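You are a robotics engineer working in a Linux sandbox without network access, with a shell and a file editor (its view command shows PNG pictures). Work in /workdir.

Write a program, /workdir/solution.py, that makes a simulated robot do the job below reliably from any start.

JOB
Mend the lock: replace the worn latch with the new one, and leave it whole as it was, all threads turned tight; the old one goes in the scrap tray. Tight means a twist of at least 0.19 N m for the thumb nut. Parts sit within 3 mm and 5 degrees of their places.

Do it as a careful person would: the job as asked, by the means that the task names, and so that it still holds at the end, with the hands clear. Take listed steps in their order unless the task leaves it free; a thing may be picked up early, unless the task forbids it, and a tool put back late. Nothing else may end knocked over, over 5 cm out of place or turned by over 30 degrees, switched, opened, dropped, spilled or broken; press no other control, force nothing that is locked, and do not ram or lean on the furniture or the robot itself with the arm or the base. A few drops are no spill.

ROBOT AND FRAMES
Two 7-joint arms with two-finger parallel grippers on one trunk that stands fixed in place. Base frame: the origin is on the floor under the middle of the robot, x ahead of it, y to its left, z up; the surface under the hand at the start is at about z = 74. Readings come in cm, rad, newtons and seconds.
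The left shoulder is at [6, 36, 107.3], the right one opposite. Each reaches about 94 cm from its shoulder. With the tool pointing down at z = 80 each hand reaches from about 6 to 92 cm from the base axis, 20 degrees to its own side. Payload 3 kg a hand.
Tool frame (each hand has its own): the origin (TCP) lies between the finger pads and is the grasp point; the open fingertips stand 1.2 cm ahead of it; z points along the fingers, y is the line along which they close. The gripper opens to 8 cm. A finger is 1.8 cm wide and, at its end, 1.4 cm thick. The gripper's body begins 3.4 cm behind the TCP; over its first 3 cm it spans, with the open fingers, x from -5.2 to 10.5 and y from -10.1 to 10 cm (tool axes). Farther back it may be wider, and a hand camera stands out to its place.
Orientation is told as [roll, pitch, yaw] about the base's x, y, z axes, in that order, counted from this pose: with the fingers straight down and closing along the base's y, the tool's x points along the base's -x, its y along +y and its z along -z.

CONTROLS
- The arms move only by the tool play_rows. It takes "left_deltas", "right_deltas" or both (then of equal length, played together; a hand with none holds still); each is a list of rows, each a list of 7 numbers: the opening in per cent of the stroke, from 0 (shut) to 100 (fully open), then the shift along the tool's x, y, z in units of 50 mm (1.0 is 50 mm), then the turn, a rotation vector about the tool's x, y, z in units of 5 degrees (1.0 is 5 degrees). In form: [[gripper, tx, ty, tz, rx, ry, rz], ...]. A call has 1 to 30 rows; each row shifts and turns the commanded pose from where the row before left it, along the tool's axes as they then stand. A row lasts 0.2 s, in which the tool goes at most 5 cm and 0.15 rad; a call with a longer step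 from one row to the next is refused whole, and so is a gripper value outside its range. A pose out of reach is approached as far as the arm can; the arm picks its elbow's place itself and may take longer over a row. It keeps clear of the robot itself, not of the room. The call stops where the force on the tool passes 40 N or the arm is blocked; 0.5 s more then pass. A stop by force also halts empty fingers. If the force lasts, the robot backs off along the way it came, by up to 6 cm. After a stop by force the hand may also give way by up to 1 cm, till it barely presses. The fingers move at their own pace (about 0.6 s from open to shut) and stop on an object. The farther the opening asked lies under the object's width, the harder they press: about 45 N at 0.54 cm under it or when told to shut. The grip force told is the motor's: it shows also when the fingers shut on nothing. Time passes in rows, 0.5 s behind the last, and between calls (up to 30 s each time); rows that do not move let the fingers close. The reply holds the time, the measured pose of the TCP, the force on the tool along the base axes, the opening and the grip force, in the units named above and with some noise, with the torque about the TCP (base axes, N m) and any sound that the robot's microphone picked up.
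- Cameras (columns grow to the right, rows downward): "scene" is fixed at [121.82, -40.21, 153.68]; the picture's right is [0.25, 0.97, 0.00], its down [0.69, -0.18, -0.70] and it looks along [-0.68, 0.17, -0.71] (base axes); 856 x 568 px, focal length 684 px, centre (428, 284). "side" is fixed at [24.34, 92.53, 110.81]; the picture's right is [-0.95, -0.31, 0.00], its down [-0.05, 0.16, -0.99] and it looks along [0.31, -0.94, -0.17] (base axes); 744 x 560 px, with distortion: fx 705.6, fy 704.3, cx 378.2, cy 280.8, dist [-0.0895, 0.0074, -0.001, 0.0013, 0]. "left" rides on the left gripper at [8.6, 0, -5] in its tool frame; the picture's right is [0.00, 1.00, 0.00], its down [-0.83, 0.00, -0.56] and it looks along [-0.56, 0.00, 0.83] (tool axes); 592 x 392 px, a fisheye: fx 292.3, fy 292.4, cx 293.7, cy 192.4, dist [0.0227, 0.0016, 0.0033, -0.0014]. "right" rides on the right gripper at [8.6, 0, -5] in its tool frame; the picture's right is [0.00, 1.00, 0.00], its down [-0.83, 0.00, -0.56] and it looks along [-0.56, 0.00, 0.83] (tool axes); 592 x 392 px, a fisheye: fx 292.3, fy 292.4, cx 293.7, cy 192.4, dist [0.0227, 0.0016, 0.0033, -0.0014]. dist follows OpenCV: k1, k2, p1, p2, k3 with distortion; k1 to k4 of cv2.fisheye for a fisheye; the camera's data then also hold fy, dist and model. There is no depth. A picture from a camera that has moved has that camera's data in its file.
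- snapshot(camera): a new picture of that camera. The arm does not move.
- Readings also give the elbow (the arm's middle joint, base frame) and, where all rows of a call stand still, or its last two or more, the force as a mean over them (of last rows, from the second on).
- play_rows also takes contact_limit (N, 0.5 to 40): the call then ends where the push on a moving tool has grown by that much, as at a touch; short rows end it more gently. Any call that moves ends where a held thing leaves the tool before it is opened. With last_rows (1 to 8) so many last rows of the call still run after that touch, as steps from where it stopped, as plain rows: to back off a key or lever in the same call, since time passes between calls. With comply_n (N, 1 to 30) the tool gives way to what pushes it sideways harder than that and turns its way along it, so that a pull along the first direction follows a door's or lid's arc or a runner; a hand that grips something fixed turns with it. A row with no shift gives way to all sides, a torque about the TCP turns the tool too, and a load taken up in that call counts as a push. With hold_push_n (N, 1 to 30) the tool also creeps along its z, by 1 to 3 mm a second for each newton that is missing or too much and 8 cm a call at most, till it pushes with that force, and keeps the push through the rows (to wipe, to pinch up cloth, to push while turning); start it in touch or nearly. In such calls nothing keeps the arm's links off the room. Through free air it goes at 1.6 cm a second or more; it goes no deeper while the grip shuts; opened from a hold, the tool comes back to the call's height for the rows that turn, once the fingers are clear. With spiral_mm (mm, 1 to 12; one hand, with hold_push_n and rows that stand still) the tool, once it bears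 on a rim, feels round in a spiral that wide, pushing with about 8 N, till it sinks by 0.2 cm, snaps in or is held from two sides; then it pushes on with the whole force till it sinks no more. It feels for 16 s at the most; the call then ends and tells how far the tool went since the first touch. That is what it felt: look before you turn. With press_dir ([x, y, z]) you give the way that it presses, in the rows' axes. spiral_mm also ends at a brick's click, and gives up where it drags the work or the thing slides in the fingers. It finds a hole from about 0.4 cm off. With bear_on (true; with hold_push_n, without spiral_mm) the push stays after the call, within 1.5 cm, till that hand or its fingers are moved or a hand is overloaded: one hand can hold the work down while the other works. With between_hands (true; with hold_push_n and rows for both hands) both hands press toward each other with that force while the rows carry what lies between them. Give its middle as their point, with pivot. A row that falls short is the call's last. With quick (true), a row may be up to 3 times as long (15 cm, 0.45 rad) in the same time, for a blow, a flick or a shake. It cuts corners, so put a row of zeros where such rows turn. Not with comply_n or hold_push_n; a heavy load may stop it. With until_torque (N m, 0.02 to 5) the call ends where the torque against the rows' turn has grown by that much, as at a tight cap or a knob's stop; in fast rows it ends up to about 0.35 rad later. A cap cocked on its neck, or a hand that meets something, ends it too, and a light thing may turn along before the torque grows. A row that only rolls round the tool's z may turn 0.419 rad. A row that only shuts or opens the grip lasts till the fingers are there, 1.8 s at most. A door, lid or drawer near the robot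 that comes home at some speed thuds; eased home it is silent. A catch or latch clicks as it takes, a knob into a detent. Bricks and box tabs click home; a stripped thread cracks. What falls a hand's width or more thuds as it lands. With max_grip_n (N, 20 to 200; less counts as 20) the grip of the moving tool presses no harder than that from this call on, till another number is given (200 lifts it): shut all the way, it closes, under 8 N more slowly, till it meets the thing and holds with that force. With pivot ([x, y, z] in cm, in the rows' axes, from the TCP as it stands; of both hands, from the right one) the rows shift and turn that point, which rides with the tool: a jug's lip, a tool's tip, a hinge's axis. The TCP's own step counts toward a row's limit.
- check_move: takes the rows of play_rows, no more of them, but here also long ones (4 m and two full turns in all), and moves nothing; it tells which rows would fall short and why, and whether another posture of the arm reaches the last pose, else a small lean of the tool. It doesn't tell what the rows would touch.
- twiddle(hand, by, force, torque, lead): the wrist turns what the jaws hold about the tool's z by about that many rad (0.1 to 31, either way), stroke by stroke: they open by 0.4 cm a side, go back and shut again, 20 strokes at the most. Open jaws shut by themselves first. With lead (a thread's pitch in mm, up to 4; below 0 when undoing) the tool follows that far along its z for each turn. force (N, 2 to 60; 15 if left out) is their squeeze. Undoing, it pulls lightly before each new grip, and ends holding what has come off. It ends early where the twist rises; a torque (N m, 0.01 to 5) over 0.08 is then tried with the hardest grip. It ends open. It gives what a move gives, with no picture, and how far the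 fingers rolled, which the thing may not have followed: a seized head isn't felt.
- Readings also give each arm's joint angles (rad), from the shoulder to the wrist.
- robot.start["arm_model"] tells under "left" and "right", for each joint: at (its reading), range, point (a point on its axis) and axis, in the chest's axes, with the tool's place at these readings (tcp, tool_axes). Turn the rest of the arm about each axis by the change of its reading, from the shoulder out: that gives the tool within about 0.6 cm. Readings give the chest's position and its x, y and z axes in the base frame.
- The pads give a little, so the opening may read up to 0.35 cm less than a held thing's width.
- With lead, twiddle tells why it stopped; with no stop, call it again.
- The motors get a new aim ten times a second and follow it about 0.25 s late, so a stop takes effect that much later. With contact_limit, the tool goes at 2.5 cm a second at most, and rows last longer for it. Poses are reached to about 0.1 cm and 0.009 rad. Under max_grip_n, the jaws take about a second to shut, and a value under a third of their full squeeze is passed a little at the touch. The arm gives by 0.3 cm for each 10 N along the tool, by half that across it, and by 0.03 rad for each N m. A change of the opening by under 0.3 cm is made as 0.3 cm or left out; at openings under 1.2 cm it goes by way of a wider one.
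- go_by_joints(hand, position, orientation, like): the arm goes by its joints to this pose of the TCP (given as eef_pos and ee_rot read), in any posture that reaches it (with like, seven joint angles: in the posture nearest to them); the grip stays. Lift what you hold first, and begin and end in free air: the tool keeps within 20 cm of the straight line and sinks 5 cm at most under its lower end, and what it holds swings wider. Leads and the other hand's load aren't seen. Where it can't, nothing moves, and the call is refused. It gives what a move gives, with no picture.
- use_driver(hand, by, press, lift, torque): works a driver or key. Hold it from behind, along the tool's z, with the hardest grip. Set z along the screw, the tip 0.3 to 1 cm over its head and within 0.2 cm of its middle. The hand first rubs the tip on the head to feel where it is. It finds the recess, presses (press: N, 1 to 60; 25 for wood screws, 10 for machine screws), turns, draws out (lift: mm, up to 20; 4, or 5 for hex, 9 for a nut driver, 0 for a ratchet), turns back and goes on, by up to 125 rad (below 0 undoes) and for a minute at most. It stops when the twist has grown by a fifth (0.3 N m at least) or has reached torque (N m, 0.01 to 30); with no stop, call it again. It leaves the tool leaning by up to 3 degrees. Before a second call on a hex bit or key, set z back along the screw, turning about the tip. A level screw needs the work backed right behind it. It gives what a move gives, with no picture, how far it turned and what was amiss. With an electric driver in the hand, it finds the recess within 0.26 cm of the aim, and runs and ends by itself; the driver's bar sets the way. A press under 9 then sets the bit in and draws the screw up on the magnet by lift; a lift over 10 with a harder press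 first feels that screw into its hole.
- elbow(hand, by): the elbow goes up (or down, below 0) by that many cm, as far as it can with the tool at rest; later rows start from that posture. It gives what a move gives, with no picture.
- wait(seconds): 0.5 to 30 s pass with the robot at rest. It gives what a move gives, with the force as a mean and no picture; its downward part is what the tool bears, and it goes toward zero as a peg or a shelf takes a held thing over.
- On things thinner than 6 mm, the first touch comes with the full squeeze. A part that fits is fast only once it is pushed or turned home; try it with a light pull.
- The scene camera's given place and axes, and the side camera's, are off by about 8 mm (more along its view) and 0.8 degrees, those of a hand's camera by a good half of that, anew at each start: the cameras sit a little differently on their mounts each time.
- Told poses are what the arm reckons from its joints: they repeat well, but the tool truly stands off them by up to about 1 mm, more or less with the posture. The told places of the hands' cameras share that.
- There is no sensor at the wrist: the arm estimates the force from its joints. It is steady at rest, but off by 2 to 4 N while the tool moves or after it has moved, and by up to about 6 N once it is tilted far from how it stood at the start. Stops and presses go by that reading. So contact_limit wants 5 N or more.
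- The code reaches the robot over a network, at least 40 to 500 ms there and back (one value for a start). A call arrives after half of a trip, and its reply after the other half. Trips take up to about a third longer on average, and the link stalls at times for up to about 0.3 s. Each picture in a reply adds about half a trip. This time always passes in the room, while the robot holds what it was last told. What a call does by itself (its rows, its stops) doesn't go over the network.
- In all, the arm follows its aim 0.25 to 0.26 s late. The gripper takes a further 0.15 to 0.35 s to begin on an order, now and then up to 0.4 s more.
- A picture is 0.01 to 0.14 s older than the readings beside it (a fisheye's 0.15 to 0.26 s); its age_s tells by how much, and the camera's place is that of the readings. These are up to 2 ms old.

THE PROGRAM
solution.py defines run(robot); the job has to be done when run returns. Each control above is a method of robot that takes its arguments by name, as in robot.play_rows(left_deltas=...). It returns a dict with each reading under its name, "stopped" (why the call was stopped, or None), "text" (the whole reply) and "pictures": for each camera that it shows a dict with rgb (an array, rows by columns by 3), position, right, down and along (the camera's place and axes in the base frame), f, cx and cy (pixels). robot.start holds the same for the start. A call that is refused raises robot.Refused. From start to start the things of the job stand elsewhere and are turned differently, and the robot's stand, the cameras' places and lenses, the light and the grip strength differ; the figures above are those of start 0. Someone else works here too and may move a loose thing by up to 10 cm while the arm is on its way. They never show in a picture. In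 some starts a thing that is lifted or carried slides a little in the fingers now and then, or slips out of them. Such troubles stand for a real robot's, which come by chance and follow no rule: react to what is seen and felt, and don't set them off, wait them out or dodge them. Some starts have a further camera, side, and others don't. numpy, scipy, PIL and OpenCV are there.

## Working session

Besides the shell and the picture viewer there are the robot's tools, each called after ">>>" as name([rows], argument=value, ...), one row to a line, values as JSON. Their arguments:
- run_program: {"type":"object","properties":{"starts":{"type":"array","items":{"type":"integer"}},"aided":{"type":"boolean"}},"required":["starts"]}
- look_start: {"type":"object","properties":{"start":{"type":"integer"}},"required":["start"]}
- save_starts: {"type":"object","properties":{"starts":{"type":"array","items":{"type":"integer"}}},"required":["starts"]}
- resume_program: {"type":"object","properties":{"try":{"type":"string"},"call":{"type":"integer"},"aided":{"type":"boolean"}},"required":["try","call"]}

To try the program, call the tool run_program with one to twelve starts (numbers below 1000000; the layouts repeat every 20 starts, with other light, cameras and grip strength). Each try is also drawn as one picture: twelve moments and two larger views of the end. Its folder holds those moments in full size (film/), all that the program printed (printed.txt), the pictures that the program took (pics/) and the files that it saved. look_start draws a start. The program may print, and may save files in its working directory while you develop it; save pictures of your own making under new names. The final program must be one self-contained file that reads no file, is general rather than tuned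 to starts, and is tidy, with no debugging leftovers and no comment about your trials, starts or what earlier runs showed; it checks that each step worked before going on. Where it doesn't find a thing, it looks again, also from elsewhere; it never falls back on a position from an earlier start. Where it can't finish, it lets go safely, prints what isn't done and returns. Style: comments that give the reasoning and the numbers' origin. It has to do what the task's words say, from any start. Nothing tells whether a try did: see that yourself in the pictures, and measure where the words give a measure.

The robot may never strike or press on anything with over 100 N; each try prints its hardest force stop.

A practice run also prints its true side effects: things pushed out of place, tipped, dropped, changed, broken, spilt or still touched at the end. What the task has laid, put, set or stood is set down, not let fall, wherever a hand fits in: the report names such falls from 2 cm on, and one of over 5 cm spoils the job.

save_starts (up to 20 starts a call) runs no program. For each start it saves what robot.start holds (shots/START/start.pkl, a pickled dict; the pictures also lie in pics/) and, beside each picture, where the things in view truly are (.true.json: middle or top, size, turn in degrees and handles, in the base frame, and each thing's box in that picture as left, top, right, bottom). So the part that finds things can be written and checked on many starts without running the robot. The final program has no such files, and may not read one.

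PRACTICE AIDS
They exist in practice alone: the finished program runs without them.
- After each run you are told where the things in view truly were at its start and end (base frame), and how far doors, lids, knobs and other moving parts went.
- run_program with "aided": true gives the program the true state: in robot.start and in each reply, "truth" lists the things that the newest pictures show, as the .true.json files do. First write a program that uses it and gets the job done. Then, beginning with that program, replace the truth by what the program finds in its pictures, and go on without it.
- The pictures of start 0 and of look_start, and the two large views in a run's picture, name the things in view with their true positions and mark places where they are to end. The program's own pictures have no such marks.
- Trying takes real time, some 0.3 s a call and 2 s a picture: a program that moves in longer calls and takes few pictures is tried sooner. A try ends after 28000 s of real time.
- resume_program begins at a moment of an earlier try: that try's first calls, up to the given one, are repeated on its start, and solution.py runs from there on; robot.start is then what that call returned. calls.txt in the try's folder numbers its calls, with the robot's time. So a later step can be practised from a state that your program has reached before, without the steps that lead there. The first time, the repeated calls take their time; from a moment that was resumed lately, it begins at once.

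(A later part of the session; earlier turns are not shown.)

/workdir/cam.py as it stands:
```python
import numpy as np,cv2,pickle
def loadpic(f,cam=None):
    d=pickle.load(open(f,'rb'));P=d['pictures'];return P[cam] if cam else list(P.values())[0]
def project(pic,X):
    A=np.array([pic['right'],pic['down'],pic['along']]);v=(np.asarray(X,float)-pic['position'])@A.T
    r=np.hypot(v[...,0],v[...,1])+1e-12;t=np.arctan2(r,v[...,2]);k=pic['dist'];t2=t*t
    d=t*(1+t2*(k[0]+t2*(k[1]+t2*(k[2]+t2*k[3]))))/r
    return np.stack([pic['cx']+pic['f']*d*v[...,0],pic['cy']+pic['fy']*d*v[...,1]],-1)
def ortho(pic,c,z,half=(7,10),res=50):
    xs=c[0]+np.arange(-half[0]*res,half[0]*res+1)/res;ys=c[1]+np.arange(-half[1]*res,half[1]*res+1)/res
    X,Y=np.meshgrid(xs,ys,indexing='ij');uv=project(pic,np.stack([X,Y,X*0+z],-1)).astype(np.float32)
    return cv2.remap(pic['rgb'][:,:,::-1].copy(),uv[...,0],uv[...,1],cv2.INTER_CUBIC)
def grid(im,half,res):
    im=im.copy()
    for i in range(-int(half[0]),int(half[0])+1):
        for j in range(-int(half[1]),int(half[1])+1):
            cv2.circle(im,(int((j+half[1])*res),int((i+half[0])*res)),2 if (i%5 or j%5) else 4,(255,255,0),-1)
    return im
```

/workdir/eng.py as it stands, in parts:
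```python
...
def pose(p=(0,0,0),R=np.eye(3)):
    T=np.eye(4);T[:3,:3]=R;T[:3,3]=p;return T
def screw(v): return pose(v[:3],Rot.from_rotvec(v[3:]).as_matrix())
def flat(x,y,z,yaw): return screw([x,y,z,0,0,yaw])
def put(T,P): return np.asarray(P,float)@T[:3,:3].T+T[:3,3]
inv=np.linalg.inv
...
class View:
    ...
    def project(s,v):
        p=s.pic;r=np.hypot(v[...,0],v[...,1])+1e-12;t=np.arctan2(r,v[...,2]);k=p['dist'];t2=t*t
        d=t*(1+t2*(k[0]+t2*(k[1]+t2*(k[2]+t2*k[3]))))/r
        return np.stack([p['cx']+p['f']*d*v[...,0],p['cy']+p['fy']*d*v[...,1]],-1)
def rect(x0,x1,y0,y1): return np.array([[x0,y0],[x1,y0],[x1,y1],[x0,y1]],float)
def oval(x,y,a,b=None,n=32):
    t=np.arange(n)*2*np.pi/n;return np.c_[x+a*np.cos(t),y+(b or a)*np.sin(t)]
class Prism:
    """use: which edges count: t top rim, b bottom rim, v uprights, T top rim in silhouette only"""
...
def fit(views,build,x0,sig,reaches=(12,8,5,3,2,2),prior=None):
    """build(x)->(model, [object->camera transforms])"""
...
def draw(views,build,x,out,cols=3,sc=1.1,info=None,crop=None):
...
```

View /workdir/v/m1.png

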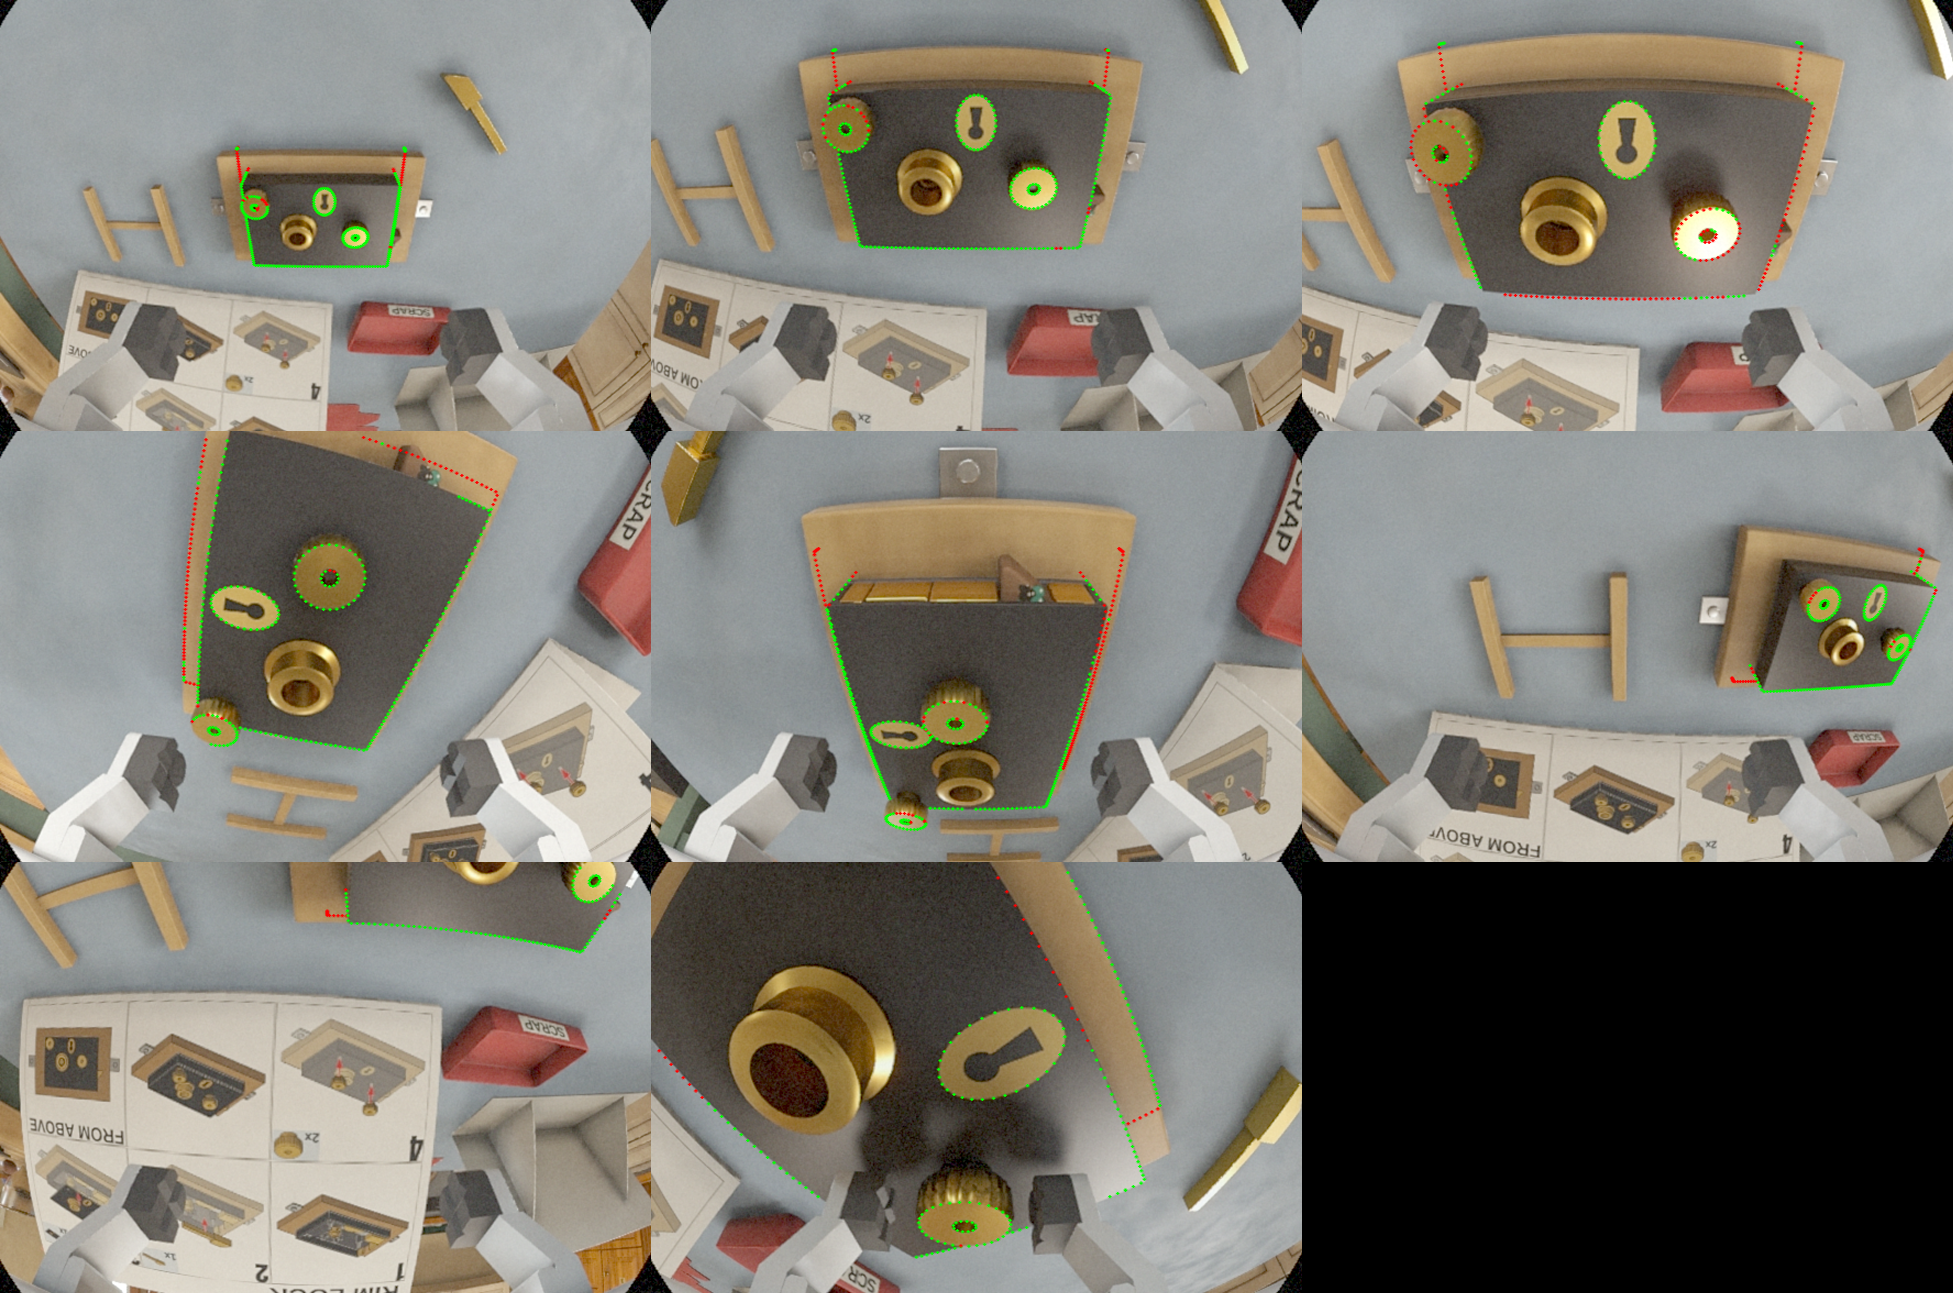

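```bash
cd /workdir; cat > geo2.py <<'E'
from eng import *
import sys
np.set_printoptions(precision=3,suppress=True,linewidth=200)
CAM=np.array([.3,.304,1.079,-.002,.001,-.007])
def solve(F,D,parts,place,psig,out,fixed=(),reaches=(12,8,5,3,2,2),cols=3,sc=1.1,crop=None,wob=.03,camsig=.3):
    names=list(D);d0=np.array([D[k] for k in names]);nd=len(d0)
    def mk(d,cnt=None):
        g=type('g',(),dict(zip(names,d)));A=parts(g)
        return [Prism(*(a if len(a)==5 else (*a,True)),counts=cnt[i] if cnt else None) for i,a in enumerate(A)]
    cnt=[m.counts for m in mk(d0)];V=[View(f) for f in F];cache={}
    def build(x):
        k=x[10:10+nd].tobytes()
        if k not in cache:cache.clear();cache[k]=mk(x[10:10+nd],cnt)
        w=x[10+nd:].reshape(-1,3)
        return cache[k],[inv(pose(w[i])@v.cam@screw(x[4:10]))@flat(*x[:4]) for i,v in enumerate(V)]
    x0=np.r_[place,CAM,d0,np.zeros(3*len(V))]
    x,info=fit(V,build,x0,list(psig)+[camsig]*3+[camsig/30]*3+[.002 if k in fixed else .5 for k in names]+[wob]*3*len(V),reaches=reaches)
    print(x[:10],dict(zip(names,x[10:10+nd].round(2).tolist())),info['good'],[float(np.median(abs(r)).round(2)) for r in info['per']]);print(x[10+nd:].reshape(-1,3).T)
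    draw(V,build,x,out,info=info,cols=cols,sc=sc,crop=crop)
if __name__=='__main__':
    F=['runs/003_start0/a%d.pkl'%i for i in (0,1,2,3,4,7)]+['runs/004_start0/b0.pkl']
    def closed(g):
        A=[(rect(-g.bx,g.bx,-g.by,g.by),0,g.bt,'TBv'),(rect(-g.cx,g.cx,-g.cy,g.cy),g.bt,g.ct,'TBv'),(oval(g.ex,g.ey,g.ea,g.eb),g.ct,g.ct,'t',False)]
        for x,y in((g.ax,g.ay),(g.qx,g.qy)):A+=[(oval(x,y,g.nr),g.nt-1.2,g.nt,'t'),(oval(x,y,g.hr,n=12),g.nt,g.nt,'t',False)]
        A+=[(oval(g.kx,g.ky,g.fr),g.ct,g.ct+.1,'t'),(oval(g.kx,g.ky,1.35),g.ct,g.kt,''),(oval(g.kx,g.ky,g.lr),g.kt-.35,g.kt-.15,'T'),(oval(g.kx,g.ky,g.ir),g.kt,g.kt,'t',False)]
        return A
    solve(F,dict(bx=7.2,by=10,bt=1.9,cx=5.2,cy=7.5,ct=4.3,ex=-3.3,ey=.39,ea=1.53,eb=1.03,nr=1.23,hr=.31,nt=6.1,ax=-.4,ay=3.4,qx=-3.8,qy=-6,kx=0,ky=-2.3,fr=1.85,lr=1.45,ir=.9,kt=6.0),closed,[64,-21,74,0],[.3,.3,.001,.05],'v/m1.png',fixed=('ct',),cols=4,sc=.8)
E
python3 geo2.py
python3 -c "
from eng import *
from geo2 import CAM
from cam import grid
def ortho(v,c,z,half,res):
    xs=c[0]+np.arange(-half[0]*res,half[0]*res+1)/res;ys=c[1]+np.arange(-half[1]*res,half[1]*res+1)/res
    X,Y=np.meshgrid(xs,ys,indexing='ij');uv=v.project(put(inv(v.cam@screw(CAM)),np.stack([X,Y,X*0+z],-1))).astype(np.float32)
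    return (np.sqrt(cv2.remap(v.rgb[:,:,::-1].copy(),uv[...,0],uv[...,1],cv2.INTER_CUBIC)/255)*255).astype(np.uint8)
ims=[grid(ortho(View('runs/'+n+'.pkl'),(64,-21),z,(6,9),52),(6,9),52) for n,z in (('011_start0/d0',77.9),('011_start0/d1',77.5),('012_start0/d1',77.2),('012_start0/d3',77.9))]
cv2.imwrite('v/m2.png',np.vstack([np.hstack(ims[:2]),np.hstack(ims[2:])]))"
```

```text
[ 64.005 -20.957  74.      0.003   0.297   0.33    1.111  -0.      0.002  -0.008] {'bx': 6.97, 'by': 10.48, 'bt': 1.71, 'cx': 5.17, 'cy': 7.46, 'ct': 4.3, 'ex': -3.3, 'ey': 0.36, 'ea': 1.52, 'eb': 1.03, 'nr': 1.22, 'hr': 0.31, 'nt': 6.08, 'ax': -0.4, 'ay': 3.36, 'qx': -3.8, 'qy': -6.03, 'kx': -0.09, 'ky': -2.24, 'fr': 1.81, 'lr': 1.48, 'ir': 0.86, 'kt': 5.99} 0.9401809162532827 [0.23, 0.23, 0.33, 0.15, 0.23, 0.2, 0.3]
[[ 0.006 -0.009 -0.01   0.001 -0.002 -0.006  0.02 ]
 [-0.014  0.011  0.022  0.004 -0.018  0.002 -0.007]
 [ 0.006 -0.014  0.056 -0.011 -0.044  0.012 -0.006]]
```

View /workdir/v/m2.png

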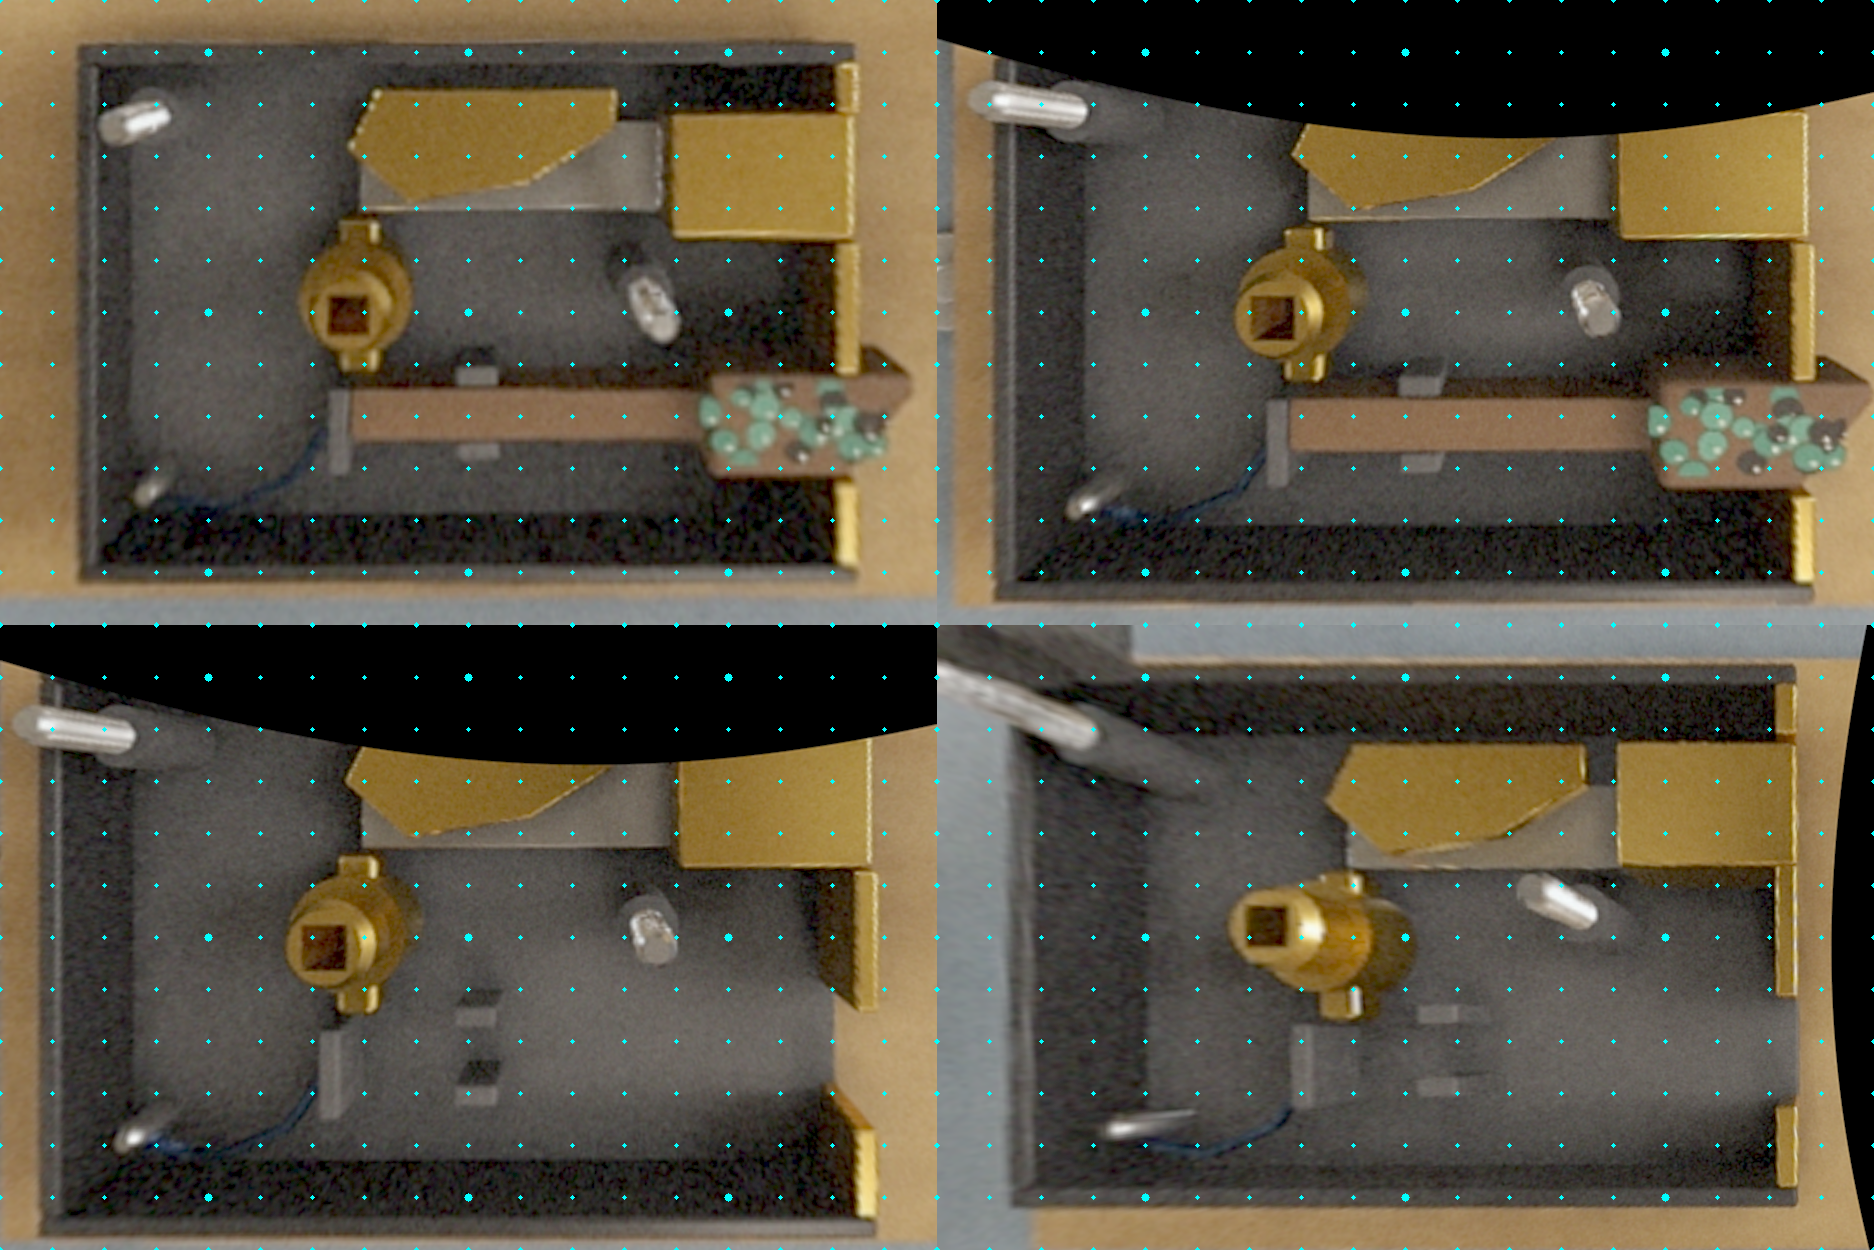

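```bash
cd /workdir; cat > geo3.py <<'E'
from geo2 import *
def latch(g):
    return [(np.array([[-g.hw,g.sh],[g.hw,g.sh],[g.hw,g.bev],[-g.hw+g.tw,g.tip],[-g.hw,g.tip]]),0,g.hh,'tBv'),(rect(-g.sw,g.sw,g.tail,g.sh),g.s0,g.s1,'tBv')]
solve(['runs/003_start0/a5.pkl','runs/003_start0/a6.pkl']+['runs/012_start0/n%d.pkl'%i for i in range(3)],dict(hw=1,sh=1.45,bev=4.2,tw=.3,tip=5.5,hh=1.7,sw=.5,tail=-5.5,s0=0.05,s1=1.3),latch,[52.2,-5.3,74,np.radians(134)],[.05,.05,.001,.05],'v/m1.png',camsig=.02,sc=1.6,crop=(620,480))
def nut(g):
    return [(oval(0,0,g.r),g.k0,g.top-.05,'Bv'),(oval(0,0,g.rt),g.top-.05,g.top,'t'),(oval(0,0,g.hub),0,g.k0,'Bv'),(oval(0,0,g.hr,n=12),g.top,g.top,'t',False)]
solve(['runs/005_start0/d3.pkl','runs/005_start0/d2.pkl','runs/005_start0/e0.pkl'],dict(r=1.3,k0=.55,top=1.8,rt=1.22,hub=.8,hr=.31),nut,[52,-22,74,0],[.05,.05,.001,.001],'v/m3.png',camsig=.02,sc=4,crop=(620,480),reaches=(5,3,2,2))
def rest(g):
    return [(rect(-g.l,g.l,*sorted((s*g.i,s*g.o))),0,g.h,'tBv') for s in(-1,1)]+[(rect(-g.w,g.w,-g.i,g.i),0,g.b,'TB')]
solve(['runs/003_start0/a%d.pkl'%i for i in(0,1,7,9,10)],dict(l=6,i=4.8,o=6,h=1.2,w=.5,b=.4),rest,[67,-45.5,74,0],[.05,.05,.001,.01],'v/m4.png',camsig=.02)
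def opened(g):
    A=[(rect(-7,7,-10.5,10.5),0,g.bt,'TBv'),(rect(-5.18,5.18,-7.48,7.48),g.bt,g.ct,'TBv')]
    A+=[(rect(g.d0,g.d1,g.d2,g.d3),g.dz,g.dz,'t',False),(np.array([[g.a,g.b],[g.c,g.d],[g.e,g.f],[g.g,g.h],[g.i,g.j],[g.a,g.l]]),g.lz,g.lz,'t',False)]
    A+=[(rect(g.p0,g.p1,g.y0,g.y1),g.pz,g.pz,'t',False),(rect(g.p2,g.p3,g.y0,g.y1),g.pz,g.pz,'t',False)]
    return A
import eng
_b=eng.Prism.blocks
def blocks(s,eye,P):
    return _b(s,eye,P)&~((abs(P[:,0])<5)&(abs(P[:,1])<7.6)&(P[:,2]>3.2))
eng.Prism.blocks=blocks
solve(['runs/012_start0/d%d.pkl'%i for i in(1,2,3,5)]+['runs/011_start0/d0.pkl','runs/012_start0/c3.pkl'],dict(bt=1.75,ct=4,d0=-3.8,d1=-1.4,d2=4,d3=7.45,dz=3.85,a=-4.1,b=-1.6,c=-3,d=-2.1,e=-2,f=-.9,g=-2.3,h=1.2,i=-3.3,j=3,l=3,lz=3.5,p0=-1.35,p1=1.13,p2=3.27,p3=4.85,y0=7.1,y1=7.5,pz=4),opened,[64,-21,74,0],[.05,.05,.001,.01],'v/m5.png',camsig=.02,reaches=(8,5,3,2,2))
a=cv2.imread('v/m1.png');b=cv2.imread('v/m3.png');cv2.imwrite('v/m1.png',np.vstack([a,b]))
E
python3 geo3.py
```

```text
[52.207 -5.309 74.     2.34   0.307  0.308  1.08  -0.002  0.001 -0.007] {'hw': 1.0, 'sh': 1.57, 'bev': 4.16, 'tw': 0.38, 'tip': 5.53, 'hh': 1.58, 'sw': 0.5, 'tail': -5.49, 's0': 0.01, 's1': 1.08} 0.910355486862442 [0.18, 0.18, 0.23, 0.27, 0.26]
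[[ 0.004  0.001  0.006 -0.007 -0.006]
 [-0.005  0.003  0.001  0.004 -0.   ]
 [ 0.004 -0.003  0.002 -0.001  0.002]]
[ 51.996 -22.006  74.      0.      0.302   0.308   1.081  -0.002   0.001  -0.007] {'r': 1.22, 'k0': 0.68, 'top': 1.83, 'rt': 1.22, 'hub': 0.77, 'hr': 0.31} 0.8985507246376812 [0.38, 0.26, 0.33]
[[ 0.007 -0.002 -0.003]
 [ 0.004  0.002 -0.004]
 [ 0.004 -0.007  0.003]]
[ 67.023 -45.507  74.      0.001   0.301   0.292   1.084  -0.002   0.001  -0.007] {'l': 5.95, 'i': 4.8, 'o': 6.02, 'h': 1.11, 'w': 0.33, 'b': 0.72} 0.9474110032362459 [0.3, 0.2, 0.16, 0.51, 0.33]
[[ 0.    -0.004 -0.003  0.    -0.002]
 [-0.011  0.011  0.014  0.017 -0.028]
 [ 0.012 -0.015 -0.006 -0.006 -0.013]]
[ 64.023 -21.003  74.      0.001   0.318   0.309   1.082  -0.002   0.001  -0.007] {'bt': 1.7, 'ct': 3.98, 'd0': -3.8, 'd1': -1.42, 'd2': 4.01, 'd3': 7.52, 'dz': 3.77, 'a': -4.23, 'b': -1.51, 'c': -3.01, 'd': -2.33, 'e': -1.93, 'f': -0.98, 'g': -2.27, 'h': 1.19, 'i': -3.4, 'j': 2.99, 'l': 3.0, 'lz': 3.3, 'p0': -1.29, 'p1': 1.15, 'p2': 3.27, 'p3': 4.78, 'y0': 7.11, 'y1': 7.46, 'pz': 3.99} 0.8323851203501094 [0.43, 0.31, 0.26, 0.55, 0.23, 0.18]
[[ 0.01  -0.021  0.018 -0.004  0.002 -0.013]
 [ 0.007 -0.003 -0.006  0.014 -0.004 -0.006]
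 [-0.009 -0.005 -0.001  0.006  0.018 -0.008]]
```

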